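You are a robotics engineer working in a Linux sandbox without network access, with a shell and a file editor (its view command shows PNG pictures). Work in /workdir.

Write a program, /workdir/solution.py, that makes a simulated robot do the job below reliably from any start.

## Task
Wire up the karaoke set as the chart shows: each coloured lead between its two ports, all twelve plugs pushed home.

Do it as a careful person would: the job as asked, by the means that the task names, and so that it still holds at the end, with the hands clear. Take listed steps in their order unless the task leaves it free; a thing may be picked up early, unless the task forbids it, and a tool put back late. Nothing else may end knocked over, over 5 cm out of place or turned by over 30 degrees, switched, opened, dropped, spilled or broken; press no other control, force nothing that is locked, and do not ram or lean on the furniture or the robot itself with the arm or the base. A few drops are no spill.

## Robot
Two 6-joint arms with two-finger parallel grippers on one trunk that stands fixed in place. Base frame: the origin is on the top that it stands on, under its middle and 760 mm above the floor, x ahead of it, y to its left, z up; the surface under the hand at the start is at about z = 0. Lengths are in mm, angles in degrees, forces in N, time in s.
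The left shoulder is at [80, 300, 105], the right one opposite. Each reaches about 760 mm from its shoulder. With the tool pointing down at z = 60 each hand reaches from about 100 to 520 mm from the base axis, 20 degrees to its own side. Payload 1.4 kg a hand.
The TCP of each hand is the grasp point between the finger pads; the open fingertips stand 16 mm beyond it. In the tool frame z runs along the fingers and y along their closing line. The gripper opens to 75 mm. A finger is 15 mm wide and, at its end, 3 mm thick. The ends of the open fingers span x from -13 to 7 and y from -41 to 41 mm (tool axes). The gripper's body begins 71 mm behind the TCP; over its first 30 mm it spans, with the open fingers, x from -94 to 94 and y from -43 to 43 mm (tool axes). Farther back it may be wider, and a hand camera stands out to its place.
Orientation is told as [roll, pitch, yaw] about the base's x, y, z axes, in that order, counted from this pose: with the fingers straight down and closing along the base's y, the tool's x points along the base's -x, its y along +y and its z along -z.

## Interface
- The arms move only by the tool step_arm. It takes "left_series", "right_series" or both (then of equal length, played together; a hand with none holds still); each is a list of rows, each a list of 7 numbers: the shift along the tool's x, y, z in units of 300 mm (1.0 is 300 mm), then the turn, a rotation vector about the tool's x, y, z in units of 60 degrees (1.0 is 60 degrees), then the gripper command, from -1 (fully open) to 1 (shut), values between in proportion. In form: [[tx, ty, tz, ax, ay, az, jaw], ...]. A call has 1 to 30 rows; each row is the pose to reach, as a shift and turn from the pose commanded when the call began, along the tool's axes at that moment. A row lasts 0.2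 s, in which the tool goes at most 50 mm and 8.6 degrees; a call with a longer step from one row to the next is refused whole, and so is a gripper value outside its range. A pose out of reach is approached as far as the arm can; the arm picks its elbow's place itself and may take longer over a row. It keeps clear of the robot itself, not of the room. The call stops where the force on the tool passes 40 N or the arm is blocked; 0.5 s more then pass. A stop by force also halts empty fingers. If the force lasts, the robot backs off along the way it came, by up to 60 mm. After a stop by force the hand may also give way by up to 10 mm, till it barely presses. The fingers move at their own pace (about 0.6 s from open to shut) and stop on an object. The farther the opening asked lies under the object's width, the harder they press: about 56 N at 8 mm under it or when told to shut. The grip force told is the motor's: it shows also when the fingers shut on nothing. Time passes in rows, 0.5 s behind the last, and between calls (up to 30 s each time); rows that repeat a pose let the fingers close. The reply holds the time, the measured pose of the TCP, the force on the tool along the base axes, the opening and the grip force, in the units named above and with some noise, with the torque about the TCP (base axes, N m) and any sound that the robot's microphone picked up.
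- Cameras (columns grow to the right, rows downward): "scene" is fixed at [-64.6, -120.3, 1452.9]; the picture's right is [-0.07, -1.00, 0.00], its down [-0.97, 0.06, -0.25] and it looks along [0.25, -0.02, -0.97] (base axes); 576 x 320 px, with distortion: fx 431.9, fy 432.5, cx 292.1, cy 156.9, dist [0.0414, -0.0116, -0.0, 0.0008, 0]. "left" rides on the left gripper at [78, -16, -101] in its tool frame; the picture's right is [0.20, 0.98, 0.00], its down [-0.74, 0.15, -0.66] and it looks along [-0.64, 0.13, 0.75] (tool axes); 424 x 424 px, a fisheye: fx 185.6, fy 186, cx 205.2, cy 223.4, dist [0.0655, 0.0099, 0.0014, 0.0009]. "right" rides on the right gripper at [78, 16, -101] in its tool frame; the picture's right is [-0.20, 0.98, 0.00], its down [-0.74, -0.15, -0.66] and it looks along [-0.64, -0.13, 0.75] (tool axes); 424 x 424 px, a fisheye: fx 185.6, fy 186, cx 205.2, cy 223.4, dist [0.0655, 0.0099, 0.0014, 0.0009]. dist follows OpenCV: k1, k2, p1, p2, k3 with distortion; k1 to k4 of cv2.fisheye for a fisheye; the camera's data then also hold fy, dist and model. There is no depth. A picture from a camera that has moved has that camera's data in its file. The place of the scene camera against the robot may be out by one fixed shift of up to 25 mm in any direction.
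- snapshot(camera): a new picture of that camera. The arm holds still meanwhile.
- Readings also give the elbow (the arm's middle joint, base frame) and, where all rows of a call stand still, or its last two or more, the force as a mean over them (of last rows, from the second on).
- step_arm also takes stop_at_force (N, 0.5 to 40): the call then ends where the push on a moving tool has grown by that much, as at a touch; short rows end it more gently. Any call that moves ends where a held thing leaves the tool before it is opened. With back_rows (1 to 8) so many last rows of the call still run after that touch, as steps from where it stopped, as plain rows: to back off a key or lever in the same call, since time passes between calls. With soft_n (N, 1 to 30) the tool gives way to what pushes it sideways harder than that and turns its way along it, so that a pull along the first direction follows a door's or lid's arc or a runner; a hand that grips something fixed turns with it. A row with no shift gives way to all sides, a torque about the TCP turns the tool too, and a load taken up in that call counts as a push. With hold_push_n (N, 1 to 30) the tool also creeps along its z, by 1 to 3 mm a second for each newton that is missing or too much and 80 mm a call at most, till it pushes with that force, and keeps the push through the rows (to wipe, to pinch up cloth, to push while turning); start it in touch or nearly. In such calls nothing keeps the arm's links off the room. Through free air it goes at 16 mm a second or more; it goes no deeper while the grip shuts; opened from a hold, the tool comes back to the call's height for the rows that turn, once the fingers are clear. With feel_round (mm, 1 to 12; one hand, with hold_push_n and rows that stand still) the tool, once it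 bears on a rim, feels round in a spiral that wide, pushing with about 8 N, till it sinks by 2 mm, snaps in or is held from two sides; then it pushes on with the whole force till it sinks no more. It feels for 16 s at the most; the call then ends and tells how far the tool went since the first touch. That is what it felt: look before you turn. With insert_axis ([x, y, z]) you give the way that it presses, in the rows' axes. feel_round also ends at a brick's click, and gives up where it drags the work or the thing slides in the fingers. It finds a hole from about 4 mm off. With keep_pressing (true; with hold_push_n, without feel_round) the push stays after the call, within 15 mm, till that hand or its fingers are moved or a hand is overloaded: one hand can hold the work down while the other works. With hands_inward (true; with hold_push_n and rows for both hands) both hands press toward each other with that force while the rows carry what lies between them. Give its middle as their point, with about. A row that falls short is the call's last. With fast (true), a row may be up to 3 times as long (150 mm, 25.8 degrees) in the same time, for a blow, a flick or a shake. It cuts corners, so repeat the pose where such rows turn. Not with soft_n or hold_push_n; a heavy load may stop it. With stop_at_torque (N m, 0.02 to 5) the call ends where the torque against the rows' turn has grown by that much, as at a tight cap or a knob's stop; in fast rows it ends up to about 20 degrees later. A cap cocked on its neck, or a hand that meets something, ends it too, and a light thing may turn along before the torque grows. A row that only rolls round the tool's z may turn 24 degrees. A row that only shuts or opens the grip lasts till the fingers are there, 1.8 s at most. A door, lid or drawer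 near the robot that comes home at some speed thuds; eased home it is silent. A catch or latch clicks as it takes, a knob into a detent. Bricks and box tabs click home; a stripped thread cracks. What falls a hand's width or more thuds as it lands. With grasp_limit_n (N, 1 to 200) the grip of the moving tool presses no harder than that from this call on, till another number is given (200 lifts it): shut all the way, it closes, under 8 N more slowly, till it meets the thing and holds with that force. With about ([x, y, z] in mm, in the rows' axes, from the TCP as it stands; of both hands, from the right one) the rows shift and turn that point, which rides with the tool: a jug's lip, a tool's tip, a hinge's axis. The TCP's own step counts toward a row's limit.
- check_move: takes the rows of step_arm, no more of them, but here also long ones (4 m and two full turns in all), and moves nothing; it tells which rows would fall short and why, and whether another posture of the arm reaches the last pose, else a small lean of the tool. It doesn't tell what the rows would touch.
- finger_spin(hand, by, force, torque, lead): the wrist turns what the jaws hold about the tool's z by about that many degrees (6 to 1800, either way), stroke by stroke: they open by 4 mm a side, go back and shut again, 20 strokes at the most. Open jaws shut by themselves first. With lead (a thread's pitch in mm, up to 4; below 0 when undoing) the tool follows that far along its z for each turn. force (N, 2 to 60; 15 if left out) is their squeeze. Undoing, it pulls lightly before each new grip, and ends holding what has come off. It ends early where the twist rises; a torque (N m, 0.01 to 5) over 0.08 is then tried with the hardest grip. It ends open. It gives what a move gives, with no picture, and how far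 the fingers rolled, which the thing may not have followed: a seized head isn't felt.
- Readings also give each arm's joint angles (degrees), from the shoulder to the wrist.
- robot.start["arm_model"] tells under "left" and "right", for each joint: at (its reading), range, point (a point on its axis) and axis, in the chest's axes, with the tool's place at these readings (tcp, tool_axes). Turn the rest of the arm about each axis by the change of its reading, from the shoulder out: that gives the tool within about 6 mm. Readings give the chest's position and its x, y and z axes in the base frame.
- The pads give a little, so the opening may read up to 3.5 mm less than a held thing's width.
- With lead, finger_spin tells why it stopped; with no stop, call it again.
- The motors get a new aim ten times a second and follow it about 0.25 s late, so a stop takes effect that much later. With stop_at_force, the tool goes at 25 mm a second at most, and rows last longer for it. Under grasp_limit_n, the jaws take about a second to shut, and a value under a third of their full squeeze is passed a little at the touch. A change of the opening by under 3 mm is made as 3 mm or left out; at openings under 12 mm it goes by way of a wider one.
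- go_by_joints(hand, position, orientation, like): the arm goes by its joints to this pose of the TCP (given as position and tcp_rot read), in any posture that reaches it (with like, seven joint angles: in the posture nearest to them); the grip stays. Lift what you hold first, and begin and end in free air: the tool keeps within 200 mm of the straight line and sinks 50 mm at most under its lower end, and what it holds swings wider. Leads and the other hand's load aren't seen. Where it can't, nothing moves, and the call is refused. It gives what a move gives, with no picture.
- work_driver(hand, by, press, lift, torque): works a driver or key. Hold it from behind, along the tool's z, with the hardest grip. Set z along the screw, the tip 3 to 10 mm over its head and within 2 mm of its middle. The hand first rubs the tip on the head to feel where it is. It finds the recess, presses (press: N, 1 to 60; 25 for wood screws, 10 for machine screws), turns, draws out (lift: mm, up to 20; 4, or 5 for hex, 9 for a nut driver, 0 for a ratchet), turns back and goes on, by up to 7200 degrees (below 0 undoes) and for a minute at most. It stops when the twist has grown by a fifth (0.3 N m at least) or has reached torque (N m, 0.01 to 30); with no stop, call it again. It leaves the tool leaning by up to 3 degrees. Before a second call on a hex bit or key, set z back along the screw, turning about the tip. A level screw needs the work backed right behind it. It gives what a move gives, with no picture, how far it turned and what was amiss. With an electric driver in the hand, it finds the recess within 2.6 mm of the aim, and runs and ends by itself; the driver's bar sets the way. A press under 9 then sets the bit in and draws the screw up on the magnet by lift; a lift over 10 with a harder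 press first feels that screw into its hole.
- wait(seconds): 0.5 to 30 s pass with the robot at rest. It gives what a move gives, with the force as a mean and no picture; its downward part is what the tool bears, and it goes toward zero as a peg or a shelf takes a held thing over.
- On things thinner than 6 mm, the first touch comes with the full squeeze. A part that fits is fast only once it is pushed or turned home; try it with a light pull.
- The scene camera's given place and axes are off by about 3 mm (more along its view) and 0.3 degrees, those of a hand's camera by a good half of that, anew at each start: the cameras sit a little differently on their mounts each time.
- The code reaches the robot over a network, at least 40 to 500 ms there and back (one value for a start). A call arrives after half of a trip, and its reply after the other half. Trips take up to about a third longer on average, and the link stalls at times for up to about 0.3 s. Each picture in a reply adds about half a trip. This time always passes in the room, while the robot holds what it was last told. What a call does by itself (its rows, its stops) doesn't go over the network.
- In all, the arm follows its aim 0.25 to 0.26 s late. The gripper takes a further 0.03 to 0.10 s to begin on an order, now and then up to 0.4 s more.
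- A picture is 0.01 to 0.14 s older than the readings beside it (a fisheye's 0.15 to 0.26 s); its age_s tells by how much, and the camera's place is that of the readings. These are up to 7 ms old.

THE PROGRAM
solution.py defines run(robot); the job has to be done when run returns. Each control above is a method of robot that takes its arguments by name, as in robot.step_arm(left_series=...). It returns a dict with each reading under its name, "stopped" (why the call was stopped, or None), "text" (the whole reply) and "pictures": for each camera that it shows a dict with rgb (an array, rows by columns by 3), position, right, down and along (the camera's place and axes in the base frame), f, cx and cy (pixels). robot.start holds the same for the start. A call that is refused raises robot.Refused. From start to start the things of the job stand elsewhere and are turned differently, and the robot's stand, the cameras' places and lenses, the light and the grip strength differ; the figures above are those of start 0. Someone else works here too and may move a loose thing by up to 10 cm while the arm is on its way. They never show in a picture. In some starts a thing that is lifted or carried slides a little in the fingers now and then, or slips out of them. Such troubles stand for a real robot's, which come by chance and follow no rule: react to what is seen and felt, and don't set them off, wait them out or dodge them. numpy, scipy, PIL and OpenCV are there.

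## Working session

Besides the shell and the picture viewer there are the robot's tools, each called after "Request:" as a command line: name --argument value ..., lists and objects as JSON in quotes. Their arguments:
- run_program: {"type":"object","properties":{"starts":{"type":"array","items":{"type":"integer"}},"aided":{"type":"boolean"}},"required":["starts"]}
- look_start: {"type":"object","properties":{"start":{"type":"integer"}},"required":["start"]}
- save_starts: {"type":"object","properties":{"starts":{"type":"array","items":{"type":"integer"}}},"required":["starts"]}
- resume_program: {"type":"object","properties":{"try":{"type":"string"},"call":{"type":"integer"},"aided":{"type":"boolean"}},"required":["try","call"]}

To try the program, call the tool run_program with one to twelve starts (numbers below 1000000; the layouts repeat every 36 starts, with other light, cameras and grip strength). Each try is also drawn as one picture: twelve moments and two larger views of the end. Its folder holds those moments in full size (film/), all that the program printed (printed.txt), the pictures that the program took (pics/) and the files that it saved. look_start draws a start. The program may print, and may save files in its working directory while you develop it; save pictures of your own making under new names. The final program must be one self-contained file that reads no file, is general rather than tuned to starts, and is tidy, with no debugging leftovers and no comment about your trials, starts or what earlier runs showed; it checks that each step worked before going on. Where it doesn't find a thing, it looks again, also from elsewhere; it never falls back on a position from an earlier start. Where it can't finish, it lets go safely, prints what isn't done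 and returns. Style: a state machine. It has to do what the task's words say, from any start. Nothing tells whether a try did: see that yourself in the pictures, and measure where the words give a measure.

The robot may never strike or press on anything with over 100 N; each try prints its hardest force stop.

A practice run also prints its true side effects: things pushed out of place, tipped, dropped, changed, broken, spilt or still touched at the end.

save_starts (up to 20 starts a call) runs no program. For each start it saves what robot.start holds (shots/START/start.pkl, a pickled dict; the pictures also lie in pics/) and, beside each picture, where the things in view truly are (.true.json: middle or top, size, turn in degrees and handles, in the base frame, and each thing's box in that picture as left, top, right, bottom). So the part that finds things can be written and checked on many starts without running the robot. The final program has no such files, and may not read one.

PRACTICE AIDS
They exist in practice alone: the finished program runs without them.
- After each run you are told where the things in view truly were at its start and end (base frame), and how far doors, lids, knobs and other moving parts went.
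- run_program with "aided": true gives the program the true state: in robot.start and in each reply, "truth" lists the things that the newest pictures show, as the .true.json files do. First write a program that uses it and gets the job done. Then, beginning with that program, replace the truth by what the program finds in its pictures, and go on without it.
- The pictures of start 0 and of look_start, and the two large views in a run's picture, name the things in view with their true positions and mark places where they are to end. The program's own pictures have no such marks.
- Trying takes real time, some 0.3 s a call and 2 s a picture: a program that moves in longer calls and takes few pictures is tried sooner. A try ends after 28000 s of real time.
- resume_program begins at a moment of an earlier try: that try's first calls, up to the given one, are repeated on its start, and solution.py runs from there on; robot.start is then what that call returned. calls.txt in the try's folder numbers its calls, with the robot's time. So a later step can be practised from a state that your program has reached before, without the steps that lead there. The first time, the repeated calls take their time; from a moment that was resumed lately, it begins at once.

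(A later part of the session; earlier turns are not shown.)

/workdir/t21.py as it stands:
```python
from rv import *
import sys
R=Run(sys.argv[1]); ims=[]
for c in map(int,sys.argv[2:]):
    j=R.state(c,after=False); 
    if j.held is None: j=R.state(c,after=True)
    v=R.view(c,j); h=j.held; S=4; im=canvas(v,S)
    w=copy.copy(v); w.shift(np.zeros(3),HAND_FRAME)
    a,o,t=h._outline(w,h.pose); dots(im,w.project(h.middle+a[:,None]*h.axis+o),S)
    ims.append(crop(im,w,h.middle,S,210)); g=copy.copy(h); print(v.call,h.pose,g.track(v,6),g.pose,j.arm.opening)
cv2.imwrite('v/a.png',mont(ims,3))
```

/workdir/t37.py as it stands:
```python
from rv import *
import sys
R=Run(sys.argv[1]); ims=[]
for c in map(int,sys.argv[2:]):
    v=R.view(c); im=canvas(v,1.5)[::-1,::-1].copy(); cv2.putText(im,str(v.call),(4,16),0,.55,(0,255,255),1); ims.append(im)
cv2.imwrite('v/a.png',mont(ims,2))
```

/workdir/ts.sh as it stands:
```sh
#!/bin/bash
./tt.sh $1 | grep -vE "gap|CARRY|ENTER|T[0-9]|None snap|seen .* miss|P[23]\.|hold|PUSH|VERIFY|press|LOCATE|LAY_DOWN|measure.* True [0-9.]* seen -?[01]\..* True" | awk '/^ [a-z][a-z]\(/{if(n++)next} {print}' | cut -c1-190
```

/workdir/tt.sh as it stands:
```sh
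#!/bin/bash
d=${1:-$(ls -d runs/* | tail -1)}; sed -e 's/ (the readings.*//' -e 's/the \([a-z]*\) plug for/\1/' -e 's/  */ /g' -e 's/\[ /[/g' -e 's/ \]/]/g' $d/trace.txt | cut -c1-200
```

Request:
run_program --starts '[102,46,53,56]'

```text
start 102: the program ran to its end; ended at 1893 s after 1002 calls; force stops 0; side effects: none; picture: runs/045_start102/film.png
truly, at the start (base frame, mm): blue lead middle [153.0, 86.0, 3.0]; blue plug middle [276.0, -124.0, 8.0], turned -85.0 degrees; blue plug middle [235.0, 314.0, 8.0], turned -85.0 degrees; yellow lead middle [202.0, 103.0, 3.0]; yellow plug middle [290.0, -75.0, 8.0], turned -90.0 degrees; yellow plug middle [290.0, 280.0, 8.0], turned -90.0 degrees; green lead middle [210.0, 109.0, 3.0]; green plug middle [288.0, -24.0, 8.0], turned -88.0 degrees; green plug middle [280.0, 246.0, 8.0], turned -88.0 degrees; purple lead middle [216.0, -405.0, 2.0]; purple plug middle [282.0, -270.0, 6.0], turned -90.0 degrees; purple plug middle [282.0, -540.0, 6.0], turned -90.0 degrees; red lead middle [158.0, -391.0, 3.0]; red plug middle [253.0, -225.0, 6.0], turned -97.0 degrees; red plug middle [232.0, -573.0, 6.0], turned -95.0 degrees; orange lead middle [165.0, -378.0, 3.0]
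truly, at the end (base frame, mm): blue lead middle [252.0, 100.0, 10.0]; blue plug middle [352.0, -50.0, 30.0], turned -90.0 degrees; blue plug middle [430.0, 241.0, 30.0], turned -94.0 degrees; yellow lead middle [225.0, 19.0, 11.0]; yellow plug middle [352.0, -90.0, 30.0], turned -90.0 degrees; yellow plug middle [349.0, 103.0, 30.0], turned -91.0 degrees; green lead middle [246.0, -44.0, 18.0]; green plug middle [352.0, -130.0, 30.0], turned -90.0 degrees; green plug middle [348.0, 43.0, 30.0], turned -91.0 degrees; purple lead middle [375.0, -261.0, 31.0]; purple plug middle [344.0, -170.0, 30.0], turned -90.0 degrees; purple plug middle [543.0, -296.0, 30.0], turned -68.0 degrees; red lead middle [355.0, -317.0, 14.0]; red plug middle [344.0, -210.0, 30.0], turned -90.0 degrees; red plug middle [565.0, -351.0, 30.0], turned -69.0 degrees; orange lead middle [266.0, -428.0, 10.0]
While at 'back_off': the green plug for MICS B did not find its hole

start 46: the program ran to its end; ended at 1462 s after 742 calls; force stops 0; side effects: none; picture: runs/045_start46/film.png
truly, at the start (base frame, mm): blue lead middle [177.0, 106.0, 3.0]; blue plug middle [272.0, -118.0, 8.0], turned -92.0 degrees; blue plug middle [290.0, 322.0, 8.0], turned -92.0 degrees; yellow lead middle [206.0, 99.0, 3.0]; yellow plug middle [289.0, -81.0, 8.0], turned -92.0 degrees; yellow plug middle [300.0, 274.0, 8.0], turned -92.0 degrees; green lead middle [215.0, 108.0, 3.0]; green plug middle [282.0, -30.0, 8.0], turned -93.0 degrees; green plug middle [296.0, 239.0, 8.0], turned -93.0 degrees; purple lead middle [202.0, -382.0, 2.0]; purple plug middle [297.0, -267.0, 6.0], turned -104.0 degrees; purple plug middle [234.0, -530.0, 6.0], turned -104.0 degrees; red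 lead middle [175.0, -402.0, 2.0]; red plug middle [249.0, -220.0, 6.0], turned -87.0 degrees; red plug middle [267.0, -575.0, 6.0], turned -88.0 degrees; orange lead middle [164.0, -392.0, 3.0]
truly, at the end (base frame, mm): blue lead middle [238.0, 112.0, 9.0]; blue plug middle [340.0, -48.0, 30.0], turned -89.0 degrees; blue plug middle [431.0, 232.0, 30.0], turned -90.0 degrees; yellow lead middle [250.0, 27.0, 12.0]; yellow plug middle [341.0, -88.0, 30.0], turned -88.0 degrees; yellow plug middle [412.0, 93.0, 30.0], turned -89.0 degrees; green lead middle [276.0, -38.0, 18.0]; green plug middle [342.0, -128.0, 30.0], turned -88.0 degrees; green plug middle [414.0, 33.0, 30.0], turned -89.0 degrees; purple lead middle [340.0, -262.0, 26.0]; purple plug middle [335.0, -168.0, 30.0], turned -89.0 degrees; purple plug middle [501.0, -300.0, 30.0], turned -72.0 degrees; red lead middle [323.0, -321.0, 11.0]; red plug middle [336.0, -208.0, 30.0], turned -89.0 degrees; red plug middle [519.0, -357.0, 30.0], turned -73.0 degrees; orange lead middle [241.0, -400.0, 10.0]

start 53: the program ran to its end; ended at 1627 s after 1171 calls; force stops 0; side effects: none; picture: runs/045_start53/film.png
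truly, at the start (base frame, mm): blue lead middle [189.0, 418.0, 3.0]; blue plug middle [270.0, 191.0, 8.0], turned -96.0 degrees; blue plug middle [316.0, 628.0, 8.0], turned -95.0 degrees; yellow lead middle [194.0, 405.0, 3.0]; yellow plug middle [297.0, 230.0, 8.0], turned -88.0 degrees; yellow plug middle [256.0, 582.0, 8.0], turned -90.0 degrees; green lead middle [226.0, 401.0, 3.0]; green plug middle [305.0, 269.0, 8.0], turned -88.0 degrees; green plug middle [295.0, 539.0, 8.0], turned -88.0 degrees; purple lead middle [208.0, -86.0, 3.0]; purple plug middle [290.0, 38.0, 6.0], turned -98.0 degrees; purple plug middle [257.0, -233.0, 6.0], turned -102.0 degrees; red lead middle [207.0, -86.0, 3.0]; red plug middle [300.0, 79.0, 6.0], turned -97.0 degrees; red plug middle [269.0, -274.0, 6.0], turned -99.0 degrees; orange lead middle [127.0, -119.0, 3.0]
truly, at the end (base frame, mm): blue lead middle [265.0, 383.0, 12.0]; blue plug middle [352.0, 250.0, 30.0], turned -90.0 degrees; blue plug middle [432.0, 535.0, 30.0], turned -90.0 degrees; yellow lead middle [256.0, 324.0, 13.0]; yellow plug middle [352.0, 210.0, 30.0], turned -90.0 degrees; yellow plug middle [416.0, 414.0, 30.0], turned -93.0 degrees; green lead middle [301.0, 273.0, 10.0]; green plug middle [341.0, 268.0, 8.0], turned -1.0 degrees; green plug middle [412.0, 354.0, 30.0], turned -94.0 degrees; purple lead middle [293.0, 28.0, 18.0]; purple plug middle [344.0, 130.0, 30.0], turned -90.0 degrees; purple plug middle [424.0, -45.0, 30.0], turned -90.0 degrees; red lead middle [279.0, -35.0, 12.0]; red plug middle [344.0, 90.0, 30.0], turned -91.0 degrees; red plug middle [424.0, -105.0, 30.0], turned -90.0 degrees; orange lead middle [245.0, -104.0, 11.0]
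While at 'carry': the green plug for MIXER MIC 2 and its port are not both in sight
While at 'locate': no way to lay the green plug for MIXER MIC 2 elsewhere
While at 'locate': no way to lay the green plug for MIXER MIC 2 elsewhere
While at 'locate': no way to lay the green plug for MIXER MIC 2 elsewhere
Not done: the green plug for MIXER MIC 2 is not plugged in.

start 56: the program ran to its end; ended at 1405 s after 877 calls; force stops 0; side effects: none; picture: runs/045_start56/film.png
truly, at the start (base frame, mm): blue lead middle [157.0, 49.0, 3.0]; blue plug middle [261.0, -171.0, 8.0], turned -90.0 degrees; blue plug middle [259.0, 269.0, 8.0], turned -90.0 degrees; yellow lead middle [214.0, 52.0, 3.0]; yellow plug middle [291.0, -131.0, 8.0], turned -94.0 degrees; yellow plug middle [314.0, 223.0, 8.0], turned -94.0 degrees; green lead middle [235.0, 56.0, 3.0]; green plug middle [302.0, -82.0, 8.0], turned -93.0 degrees; green plug middle [314.0, 187.0, 8.0], turned -93.0 degrees; purple lead middle [176.0, -458.0, 4.0]; purple plug middle [252.0, -330.0, 6.0], turned -96.0 degrees; purple plug middle [232.0, -598.0, 6.0], turned -95.0 degrees; red lead middle [175.0, -372.0, 4.0]; red plug middle [253.0, -202.0, 6.0], turned -93.0 degrees; red plug middle [248.0, -552.0, 6.0], turned -94.0 degrees; orange lead middle [122.0, -449.0, 3.0]
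truly, at the end (base frame, mm): blue lead middle [244.0, 65.0, 10.0]; blue plug middle [354.0, -97.0, 30.0], turned -91.0 degrees; blue plug middle [431.0, 187.0, 30.0], turned -91.0 degrees; yellow lead middle [267.0, -22.0, 12.0]; yellow plug middle [353.0, -137.0, 30.0], turned -91.0 degrees; yellow plug middle [434.0, 46.0, 30.0], turned -84.0 degrees; green lead middle [296.0, -83.0, 17.0]; green plug middle [352.0, -177.0, 30.0], turned -91.0 degrees; green plug middle [440.0, -13.0, 30.0], turned -85.0 degrees; purple lead middle [322.0, -313.0, 19.0]; purple plug middle [344.0, -217.0, 30.0], turned -91.0 degrees; purple plug middle [473.0, -367.0, 30.0], turned -88.0 degrees; red lead middle [315.0, -372.0, 13.0]; red plug middle [343.0, -257.0, 30.0], turned -92.0 degrees; red plug middle [474.0, -427.0, 30.0], turned -89.0 degrees; orange lead middle [252.0, -460.0, 11.0]
```

```bash
cd /workdir && for s in 102 46 53 56; do echo "== $s"; ./ts.sh runs/045_start$s; done
```

```text
== 102
 0 SURVEY None None
 34 LEFT(439,232,-0.3) MICS(352,72,-1.5) MIXER(358,-153,0.2) MUSIC(531,-301,3.4) RIGHT(441,-534,-2.5) 
 bl(226,312,6) ye(281,279,2) gr(270,243,2) gr(280,-27,2) ye(282,-77,-1) bl(266,-127,5) or(272,-183,-14) re(251,-228,-9) pu(280,-271,2) pu(281,-543,1) re(231,-575,-5) or(216,-619,-14)
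 34 MAKE_ROOM purple MUSIC L right
 54 LEFT(439,232,-0.3) MICS(352,72,-1.5) MIXER(358,-153,0.2) MUSIC(550,-313,13.0) RIGHT(441,-534,-2.5) 
 54 MAKE_ROOM purple MUSIC L right
 74 LEFT(439,232,-0.3) MICS(352,72,-1.5) MIXER(358,-153,0.2) MUSIC(568,-323,21.5) RIGHT(441,-534,-2.5) 
 74 MAKE_ROOM purple MUSIC L right
 78 LEFT(439,232,-0.3) MICS(352,72,-1.5) MIXER(358,-153,0.2) MUSIC(568,-321,22.7) RIGHT(441,-534,-2.5) 
 95 PICK red MIXER MUSIC R right tilt 20 0 15 0 [250.1 -227.6 5.5 -0.6 -7.3] spot [295. -215.6]
 113 PICK red MIXER MUSIC R right tilt 46 0 15 8.0 [294.1 -220.9 5.4 -0.8 -2.2] spot None
 142 BACK_OFF red MIXER MUSIC R right
 169 PICK yellow MIXER MIC 1 right tilt 46 0 15 8.0 [278.6 -76.3 7.3 -1.3 -0.2] spot None
 211 PICK blue MIXER OUT L right tilt 46 0 15 8.0 [265.8 -127.2 6.5 -1.2 5.4] spot None
 254 PICK green MIXER MIC 2 right tilt 46 0 15 8.0 [278.1 -27.2 6.7 -1.6 2.6] spot None
 294 note MIXER True [359. -150. 29.1 0.] [357.8 -152.4 29.9 0.2 0.3 0.1]
 305 PICK purple MIXER MUSIC L right tilt 20 0 15 0 [280.5 -272.9 4.7 -2.1 -0.8] spot [310. -308.9]
 323 PICK orange MIXER OUT R right tilt 46 0 15 8.0 [270.4 -182.3 7.6 -0.3 -13.4] spot None
 371 PICK purple MIXER MUSIC L right tilt 46 0 15 8.0 [306.9 -311.9 5.3 -1.2 -4.5] spot None
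 418 PICK green MICS B left tilt 46 0 15 8.0 [267.5 168.2 6.7 -2. 38.8] spot None
 429 note MICS True [352.4 71.8 30. -1.5] [348.8 70.6 32.2 -0.6 -0.7 -3.7]
 447 BACK_OFF green MICS B left
 465 BACK_OFF green MICS B left
 483 BACK_OFF green MICS B left
 501 BACK_OFF green MICS B left
 501 TROUBLE green MICS B did not find its hole
 501 RECOVER green MICS B left
 606 PICK blue LEFT IN left tilt -15 0 15 0 [221.3 302.7 6.8 -0.6 -14.6] spot [310. 338.7]
 625 PICK blue LEFT IN left tilt 46 0 15 8.0 [311.4 338.2 6.8 -0.9 -8.1] spot None
 669 note LEFT True [436.6 238.7 30.2 -5.7] [436.1 237.9 29.3 -0.4 -0.4 -4.3]
 681 PICK red MUSIC R right tilt 20 0 15 0 [228.3 -572.7 5.6 -0.6 -17.7] spot [310. -548.7]
 699 PICK purple MUSIC L right tilt 42 15 15 8.0 [279.1 -475.1 4.9 -2.5 -36.7] spot None
 739 PICK red MUSIC R right tilt 39 0 15 8.0 [307.6 -548.3 4.9 -2.1 1.9] spot None
 780 PICK orange RIGHT IN right tilt 46 0 15 8.0 [213.9 -629.2 6.8 -0.8 12.9] spot None
 822 note RIGHT True [445.1 -538.3 27.8 1.5] [441.7 -535.8 28.6 -0.1 -0.5 -0.1]
 834 PICK green MICS B left tilt 20 0 15 0 [261.6 149.8 7.3 -0.4 28.1] spot [265. 65.8]
 861 PICK yellow MICS A left tilt 20 0 15 0 [268.5 216.1 7.2 -1.3 -5.3] spot [295. 168.1]
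 879 PICK yellow MICS A left tilt 46 0 15 8.0 [293.9 168.5 7. -1.5 -17.9] spot None
 890 note MICS True [345.2 68.5 30.2 -4.] [344.5 74.8 32.3 0.6 1.3 1.1]
 925 PICK green MICS B left tilt 46 0 15 8.0 [259. 73.2 6.5 -2. -15.7] spot None
 936 note MICS True [355.5 68.7 30.5 -0.1] [351. 67.2 30.6 0.7 1.6 -0.3]
 971 measure MIC 1 False 0.0 seen 0.0 sharp 0.08 True [356.9 -150.7 0.3]
 999 FINISH orange RIGHT IN right
1002 LEFT(436,237,-4.3) MICS(355,70,-1.8) MIXER(358,-152,0.4) MUSIC(569,-321,22.5) RIGHT(441,-538,-0.5) 
 
1002 real time 3769
== 46
 0 SURVEY None None
 34 LEFT(438,235,-0.5) MICS(416,80,-3.3) MIXER(348,-148,1.4) MUSIC(482,-300,-1.7) RIGHT(443,-523,-2.4) 
 bl(279,324,-2) ye(291,276,1) gr(286,241,-2) gr(273,-30,-3) ye(281,-81,-3) bl(263,-118,-2) or(262,-175,-2) re(248,-222,3) pu(294,-264,-14) pu(232,-529,-14) re(264,-575,2) or(254,-614,-1)
 34 MAKE_ROOM purple MUSIC L right
 54 LEFT(438,235,-0.5) MICS(416,80,-3.3) MIXER(348,-148,1.4) MUSIC(497,-313,6.8) RIGHT(443,-523,-2.4) 
 54 MAKE_ROOM purple MUSIC L right
 74 LEFT(438,235,-0.5) MICS(416,80,-3.3) MIXER(348,-148,1.4) MUSIC(510,-323,14.1) RIGHT(443,-523,-2.4) 
 74 MAKE_ROOM purple MUSIC L right
 78 note MUSIC True [510.2 -323.4 26. 14.1] [509.9 -319.1 27.3 0.8 0.1 13.8]
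 94 LEFT(438,235,-0.5) MICS(416,80,-3.3) MIXER(348,-148,1.4) MUSIC(522,-330,19.6) RIGHT(443,-523,-2.4) 
 94 MAKE_ROOM purple MUSIC L right
 98 note MUSIC True [522.1 -329.7 25.9 19.6] [520.8 -325.4 27.4 0.7 -0. 19.1]
 98 LEFT(438,235,-0.5) MICS(416,80,-3.3) MIXER(348,-148,1.4) MUSIC(521,-325,19.1) RIGHT(443,-523,-2.4) 
 111 PICK red MIXER MUSIC R right tilt 20 0 15 0 [246.4 -221. 5.6 -0.9 3.1] spot [295. -209.]
 129 PICK red MIXER MUSIC R right tilt 46 0 15 8.0 [292.5 -208.7 5.7 -0.8 2.3] spot None
 169 PICK yellow MIXER MIC 1 right tilt 46 0 15 8.0 [278. -80.3 7.7 0.2 -1.5] spot None
 223 PICK green MIXER MIC 2 right tilt 20 0 15 0 [271.2 -29.8 7.3 -1. -2.5] spot [295. 6.2]
 241 PICK blue MIXER OUT L right tilt 46 0 15 8.0 [262.2 -117.9 7.3 -0.5 -3.] spot None
 281 PICK green MIXER MIC 2 right tilt 46 0 15 8.0 [293.9 4.9 7.5 -0.2 6.4] spot None
 323 note MIXER True [347.6 -146.4 30. 1.2] [348.5 -148.4 30.7 0. 0.1 1.3]
 333 PICK purple MIXER MUSIC L right tilt 33 0 15 0 [295.4 -265.6 5.8 -0.7 -23.7] spot [310. -301.6]
 351 PICK orange MIXER OUT R right tilt 46 0 15 8.0 [261. -173.6 6.7 -1.8 -1.] spot None
 400 PICK purple MIXER MUSIC L right tilt 46 0 15 8.0 [307.7 -299.6 5.4 -1.8 -7.6] spot None
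 443 PICK purple MUSIC L right tilt 46 15 15 8.0 [248.4 -473.2 6.2 0.4 -44.2] spot None
 486 PICK green MICS B left tilt 46 0 15 8.0 [273.3 150.2 7.5 -0.6 14.] spot None
 524 note MICS True [416.3 78.3 29.3 -3.6] [416.3 73.6 29.6 -0.5 -0.3 -1.7]
 530 PICK red MUSIC R right tilt 46 0 15 8.0 [258.7 -571.5 5. -2.4 -14.7] spot None
 566 note MUSIC True [524.8 -323.5 26.7 17.1] [523.3 -324. 26.7 0.2 0.1 18.1]
 572 PICK yellow MICS A left tilt 46 0 15 8.0 [289.1 271.4 6.6 -1.8 10.1] spot None
 614 note MICS True [418.3 66.7 29.4 1.] [420. 63.8 29.1 0.2 -0.1 1.9]
 620 PICK orange RIGHT IN right tilt 46 0 15 8.0 [252.6 -618. 6.6 -1.7 15.1] spot None
 664 PICK blue LEFT IN left tilt 46 0 15 8.0 [280.5 325.7 7. -0.9 -15.2] spot None
 709 note LEFT True [440.9 236.8 28.6 -1.8] [437.4 233. 29.8 -0.2 -0.3 -0.1]
 727 measure MUSIC L True 0.0 seen -2.0 sharp 0.24 True [347.9 -146.5 1.5]
 739 FINISH orange RIGHT IN right
 742 LEFT(437,233,-0.1) MICS(419,62,1.6) MIXER(348,-147,1.6) MUSIC(523,-326,18.5) RIGHT(442,-524,-2.3) 
 
 742 real time 2809
== 53
 0 SURVEY None None
 34 LEFT(440,536,-0.5) MICS(424,384,-3.6) MIXER(358,151,0.0) MUSIC(438,-74,0.4) RIGHT(445,-236,-6.7) 
 bl(310,631,-6) ye(249,584,-1) gr(288,540,2) gr(297,269,1) ye(290,229,-5) bl(260,193,-7) re(299,80,-7) pu(290,38,-8) pu(256,-233,-14) re(268,-275,-11) or(252,-324,8)
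 34 SEARCH None None
 70 LEFT(440,536,-0.5) MICS(424,384,-3.6) MIXER(358,151,0.0) MUSIC(438,-74,0.4) RIGHT(445,-236,-6.7) 
 70 SEARCH None left
 73 LEFT(440,536,-0.5) MICS(424,384,-3.6) MIXER(358,151,0.0) MUSIC(438,-74,0.4) RIGHT(445,-236,-6.7) 
 77 PICK red MIXER MUSIC R left tilt 46 0 15 8.0 [297.6 81.1 5.4 -1.1 -7.4] spot None
 117 PICK purple MIXER MUSIC L left tilt 46 0 15 8.0 [286.1 38.3 6.2 0.3 -9.9] spot None
 151 measure MUSIC L True 0.0 seen -3.2 sharp 0.26 True [358.2 150.6 0.2]
 157 PICK orange MIXER OUT R left tilt 39 0 15 8.0 [185.8 112.5 8.8 0.3 8.] spot None
 208 PICK green MIXER MIC 2 left tilt 20 0 15 0 [295.1 269.8 6.9 -1.6 2.2] spot [325. 329.8]
 258 PICK yellow MIXER MIC 1 left tilt 33 0 15 0 [287.8 230.9 6.4 -2.3 0.8] spot [340. 302.9]
 379 PICK blue MIXER OUT L left tilt 20 0 15 0 [258.8 192.6 7.5 -0.1 -7.8] spot [355. 372.6]
 397 PICK yellow MIXER MIC 1 left tilt 46 0 15 8.0 [335.9 312.3 6.8 -1.4 15.7] spot None
 441 PICK green MIXER MIC 2 left tilt 46 0 15 8.0 [323.3 349.2 7.4 0.1 30.8] spot None
 456 TROUBLE green MIXER MIC 2 and its port are not both in sight
 456 RECOVER green MIXER MIC 2 left
 492 PICK green MIXER MIC 2 left tilt 20 0 15 0 [321.5 350.9 6.5 -2.1 46.] spot [310. 350.9]
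 516 PICK blue MIXER OUT L left tilt 33 0 15 0 [364. 353.5 6.9 -1.2 57.9] spot [340. 305.5]
 534 PICK blue MIXER OUT L left tilt 46 0 15 8.0 [338.3 305.7 6.6 -2.1 35.6] spot None
 585 PICK purple MUSIC L right tilt 46 0 15 8.0 [264.7 -162. 4.8 -2.8 -33.2] spot None
 637 PICK green MICS B left tilt 10 0 15 0 [287.9 483.6 8.1 0.2 -73.1] spot [355. 411.6]
 655 PICK green MICS B left tilt 46 0 15 8.0 [348.4 412.1 7.2 -0.8 -28.4] spot None
 715 PICK red MUSIC R right tilt 20 0 15 0 [257.6 -241.2 3.9 -3.9 -11.] spot [385. -133.2]
 733 PICK red MUSIC R right tilt 46 0 15 8.0 [379.3 -136.1 4.5 -2.9 43.7] spot None
 779 PICK yellow MICS A left tilt 46 0 15 8.0 [244.8 581.1 6.9 -1.4 24.1] spot None
 825 PICK blue LEFT IN left tilt 46 0 15 8.0 [304.5 626.9 7. -1.7 13.8] spot None
 976 PICK orange RIGHT IN right tilt 0 0 15 0 [252.6 -322.6 6.4 -2.2 7.8] spot [325. -334.6]
 994 PICK orange RIGHT IN right tilt 46 0 15 8.0 [323.4 -332. 6.4 -2.4 4.6] spot None
1043 SEARCH green MIXER MIC 2 left
1062 LEFT(441,537,-1.1) MICS(423,384,-3.5) MIXER(359,151,0.1) MUSIC(440,-75,-0.1) RIGHT(446,-239,-6.1) 
1065 TROUBLE no way to lay green MIXER MIC 2 elsewhere
1065 RECOVER green MIXER MIC 2 left
1069 TROUBLE no way to lay green MIXER MIC 2 elsewhere
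1069 RECOVER green MIXER MIC 2 left
1073 SEARCH green MIXER MIC 2 left
1092 LEFT(441,537,-1.1) MICS(423,384,-3.5) MIXER(359,151,0.1) MUSIC(440,-75,-0.1) RIGHT(446,-239,-6.1) 
1095 SEARCH green MIXER MIC 2 left
1114 LEFT(441,537,-1.1) MICS(423,384,-3.5) MIXER(359,151,0.1) MUSIC(440,-75,-0.1) RIGHT(446,-239,-6.1) 
1117 SEARCH green MIXER MIC 2 left
1136 LEFT(441,537,-1.1) MICS(423,384,-3.5) MIXER(359,151,0.1) MUSIC(440,-75,-0.1) RIGHT(446,-239,-6.1) 
1139 TROUBLE no way to lay green MIXER MIC 2 elsewhere
1139 RECOVER green MIXER MIC 2 left
1168 FINISH orange MIXER OUT R left
1171 LEFT(439,538,-0.4) MICS(423,385,-3.4) MIXER(357,149,0.1) MUSIC(437,-73,0.7) RIGHT(446,-239,-6.1) 
1171 real time 3109
== 56
 0 SURVEY None None
 34 LEFT(439,185,0.2) MICS(431,28,3.4) MIXER(358,-200,-0.1) MUSIC(487,-397,0.2) RIGHT(450,-587,-0.5) 
 bl(251,271,1) ye(308,224,-3) gr(307,188,-0) gr(294,-81,-2) ye(282,-130,-5) bl(252,-171,-0) re(252,-202,-4) or(234,-237,-4) pu(251,-329,-5) re(247,-552,-4) pu(231,-598,-6) or(199,-676,-5)
 68 PICK orange MIXER OUT R right tilt 20 0 15 0 [233.7 -236.9 7.4 -0.4 -4.1] spot [310. -356.9]
 87 PICK red MIXER MUSIC R right tilt 46 0 15 8.0 [251.2 -200.6 5.5 -0.7 -6.] spot None
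 116 BACK_OFF red MIXER MUSIC R right
 145 PICK yellow MIXER MIC 1 right tilt 46 0 15 8.0 [280.8 -129. 7.5 -0.1 -3.6] spot None
 263 PICK purple MIXER MUSIC L right tilt 0 0 15 0 [250.2 -328.8 5.7 -0.5 -5.8] spot [295. -400.8]
 282 PICK orange MIXER OUT R right tilt 46 0 15 8.0 [306.3 -349.7 7.5 -0.4 -14.6] spot None
 330 PICK purple MIXER MUSIC L right tilt 46 0 15 8.0 [283.4 -396.4 5.8 -0.9 -31.5] spot None
 374 PICK green MIXER MIC 2 right tilt 20 0 15 0 [292.4 -80.5 6.7 -1.9 -2.5] spot [310. -44.5]
 392 PICK blue MIXER OUT L right tilt 46 0 15 8.0 [251.5 -170.6 7.4 -0.2 -0.3] spot None
 439 PICK green MIXER MIC 2 right tilt 46 0 15 8.0 [307.5 -49.7 6.9 -0.8 4.] spot None
 483 note MIXER True [359.7 -194.5 29.6 -1.3] [359.6 -197. 29.6 0. -0.6 -1.3]
 492 PICK green MICS B left tilt 46 0 15 8.0 [291. 103.9 7.1 -1. 13.] spot None
 503 note MICS True [430.7 28.5 30. 3.4] [426. 27.6 29.5 0.6 3. 6.7]
 532 measure B True 0.0 seen -2.1 sharp 0.14 True [431.8 25.2 3.5]
 538 PICK red MUSIC R right tilt 46 0 15 8.0 [249.5 -472.8 5.1 -1.4 39.] spot None
 575 note MUSIC True [493.7 -396.8 28.4 1.1] [489.2 -396. 28.2 -0.3 0. 0.5]
 579 PICK purple MUSIC L right tilt 46 20 15 8.0 [228.4 -512.6 5.1 -1.1 -47.1] spot None
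 619 PICK yellow MICS A left tilt 46 0 15 8.0 [304.7 220.7 6.9 -1.4 8.3] spot None
 743 PICK blue LEFT IN left tilt 0 0 15 0 [250.4 271.6 7. -0.9 -13.6] spot [295. 223.6]
 762 PICK blue LEFT IN left tilt 46 0 15 8.0 [292.3 224.5 7.2 -0.1 -29.3] spot None
 804 PICK orange RIGHT IN right tilt 46 0 15 8.0 [200.9 -694.5 8.6 0.7 6.8] spot None
 846 note RIGHT True [454.7 -592.1 29.3 4.3] [451.4 -589.4 29.8 -0.4 -0.9 2.9]
 874 FINISH red MIXER MUSIC R right
 877 LEFT(438,185,-1.4) MICS(443,16,5.7) MIXER(359,-197,-1.0) MUSIC(488,-397,1.4) RIGHT(451,-589,2.9) 
 
 877 real time 2991
```

```bash
cd /workdir && ./tt.sh runs/045_start53 | sed -n '/^ *19[0-9] /,/^ *58[0-9] /p' | cut -c1-200 | grep -v " seen \| T6" | head -150
```

```text
 193 VERIFY orange MIXER OUT R left
 197 LOCATE green MIXER MIC 2 left
 208 PICK green MIXER MIC 2 left tilt 20 0 15 0 [295.1 269.8 6.9 -1.6 2.2] spot [325. 329.8]
 215 hold [8. 1. -7.7 23.5 0.] 13.4 f [0. 1. 4.]
 216 LAY_DOWN green MIXER MIC 2 left
 222 LOCATE yellow MIXER MIC 1 left
 258 PICK yellow MIXER MIC 1 left tilt 33 0 15 0 [287.8 230.9 6.4 -2.3 0.8] spot [340. 302.9]
 265 hold [9. 1. -8.7 10.6 0.] 13.6 f [-3. 2. 5.]
 266 LAY_DOWN yellow MIXER MIC 1 left
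 272 LOCATE blue MIXER OUT L left
 379 PICK blue MIXER OUT L left tilt 20 0 15 0 [258.8 192.6 7.5 -0.1 -7.8] spot [355. 372.6]
 386 hold [6.8 1. -8.5 23.5 0.] 13.6 f [-2. 1. 4.]
 387 LAY_DOWN blue MIXER OUT L left
 393 LOCATE yellow MIXER MIC 1 left
 397 PICK yellow MIXER MIC 1 left tilt 46 0 15 8.0 [335.9 312.3 6.8 -1.4 15.7] spot None
 404 hold [13.7 1. -9.2 -2.8 0.] 13.2 f [-1. -0. 2.]
 405 CARRY yellow MIXER MIC 1 left
 411 gap 13.8 side -1.8 up -17.7 box [358.4 150.6 30.4 0.4] held [0.2 -9.9 -3. 0.] f [-0. -1. 1.]
 411 ENTER yellow MIXER MIC 1 left
 413 gap 9.8 side -1.9 up 2.8 box [358.3 149.1 30.1 0.1] held [-0.5 -9.3 -3.2 0.] f [-1. 0. 0.]
 415 gap 5.5 side -0.2 up -1.4 box [358.9 150. 30.1 0.3] held [0.1 -9.3 -3.3 0.] f [-1. -1. 0.]
 417 gap -2.0 side 0.4 up -0.5 box [359. 149.7 29.9 0.3] held [0.2 -9.5 -3.3 0.] f [-1. 0. -0.]
 418 P2.0 > -3.2 side 0.2 up -0.6 f [-0. 0. -1.]
 419 gap -2.9 side 0.4 up -0.4 box [359.2 149.6 30.2 0.3] held [-0.1 -9.4 -3.3 0.] f [-0. 0. -1.]
 420 P3.5 > -5.3 side -0.2 up -0.7 f [-1. 0. -2.]
 420 PUSH yellow MIXER MIC 1 left
 429 ! None snap []
 433 VERIFY yellow MIXER MIC 1 left
 437 LOCATE green MIXER MIC 2 left
 441 PICK green MIXER MIC 2 left tilt 46 0 15 8.0 [323.3 349.2 7.4 0.1 30.8] spot None
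 448 hold [12.4 -0.1 -9.5 -3.2 0.] 13.4 f [0. 1. 2.]
 449 CARRY green MIXER MIC 2 left
 456 TROUBLE green MIXER MIC 2 and its port are not both in sight
 456 RECOVER green MIXER MIC 2 left
 456 LAY_DOWN green MIXER MIC 2 left
 462 LOCATE green MIXER MIC 2 left
 492 PICK green MIXER MIC 2 left tilt 20 0 15 0 [321.5 350.9 6.5 -2.1 46.] spot [310. 350.9]
 499 hold [8.9 -0.1 -8.1 23.9 0.] 13.6 f [-2. -0. 3.]
 500 LAY_DOWN green MIXER MIC 2 left
 506 LOCATE blue MIXER OUT L left
 516 PICK blue MIXER OUT L left tilt 33 0 15 0 [364. 353.5 6.9 -1.2 57.9] spot [340. 305.5]
 523 hold [9.8 -0.1 -8.2 10.7 0.] 13.6 f [-5. -0. 3.]
 524 LAY_DOWN blue MIXER OUT L left
 530 LOCATE blue MIXER OUT L left
 534 PICK blue MIXER OUT L left tilt 46 0 15 8.0 [338.3 305.7 6.6 -2.1 35.6] spot None
 541 hold [13.2 -0.1 -9.3 -3. 0.] 13.2 f [-2. 1. 5.]
 542 CARRY blue MIXER OUT L left
 548 gap 11.0 side 0.1 up -21.7 box [358.7 151.1 30.7 0.3] held [0.3 -9.6 -3.2 0.] f [0. -1. 2.]
 548 ENTER blue MIXER OUT L left
 550 gap 6.8 side -0.2 up -1.2 box [358.6 150.3 30.3 0.3] held [0.2 -9.4 -2.9 0.] f [-0. -0. 0.]
 552 gap 5.0 side -0.5 up -0.3 box [358.4 150.1 30.3 0.3] held [0.3 -9.1 -2.8 0.] f [-0. -0. 0.]
 554 gap -2.0 side 0.7 up -0.0 box [358.9 150.7 30.3 0.4] held [0.4 -9.1 -2.7 -0.] f [-0. 0. 0.]
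 555 P2.0 > -3.6 side 0.4 up -1.1 f [2. -1. -1.]
 556 gap -3.2 side 0.2 up -0.9 box [359.2 150.6 30.6 0.4] held [0.4 -9.3 -2.2 0.] f [2. -1. -1.]
 557 P3.5 > -6.5 side 0.1 up -1.0 f [-2. -0. -3.]
 557 PUSH blue MIXER OUT L left
 568 ! None snap []
 572 VERIFY blue MIXER OUT L left
 578 LOCATE purple MUSIC L right
 581 LOCATE purple MUSIC L right
```

View /workdir/runs/045_start53/film.png

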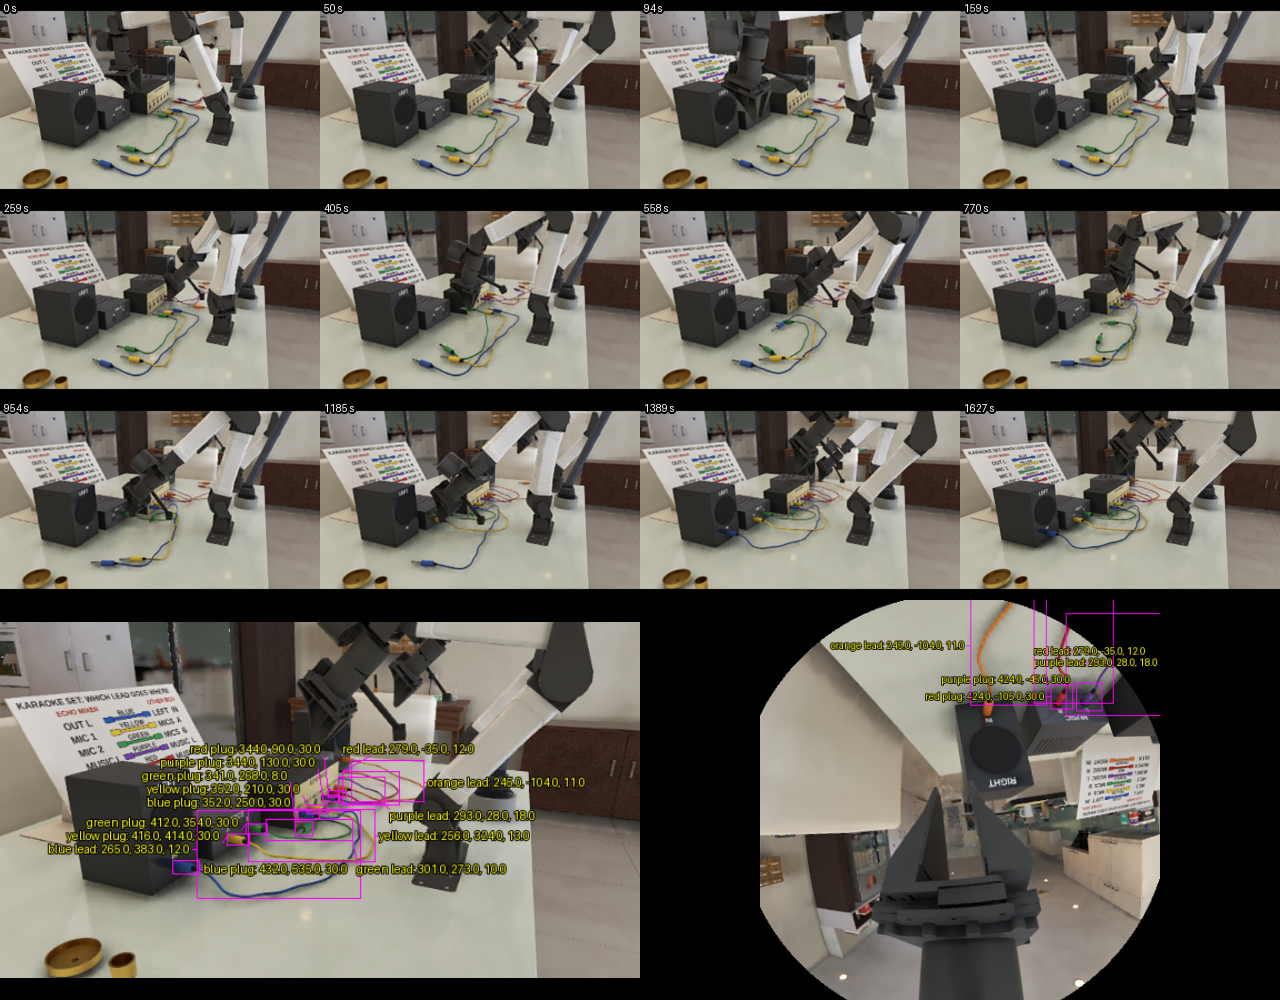

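```bash
cd /workdir && python t21.py 045_start53 455 456 && cp v/a.png v/b.png && python t37.py 045_start53 440 455 465 1065
```

```text
455 [12.4 -0.1 -9.5 -3.2  0. ] False [12.4 -0.1 -9.5 -3.2  0. ] 13.6
456 [12.4 -0.1 -9.5 -3.2  0. ] False [12.4 -0.1 -9.5 -3.2  0. ] 13.6
```

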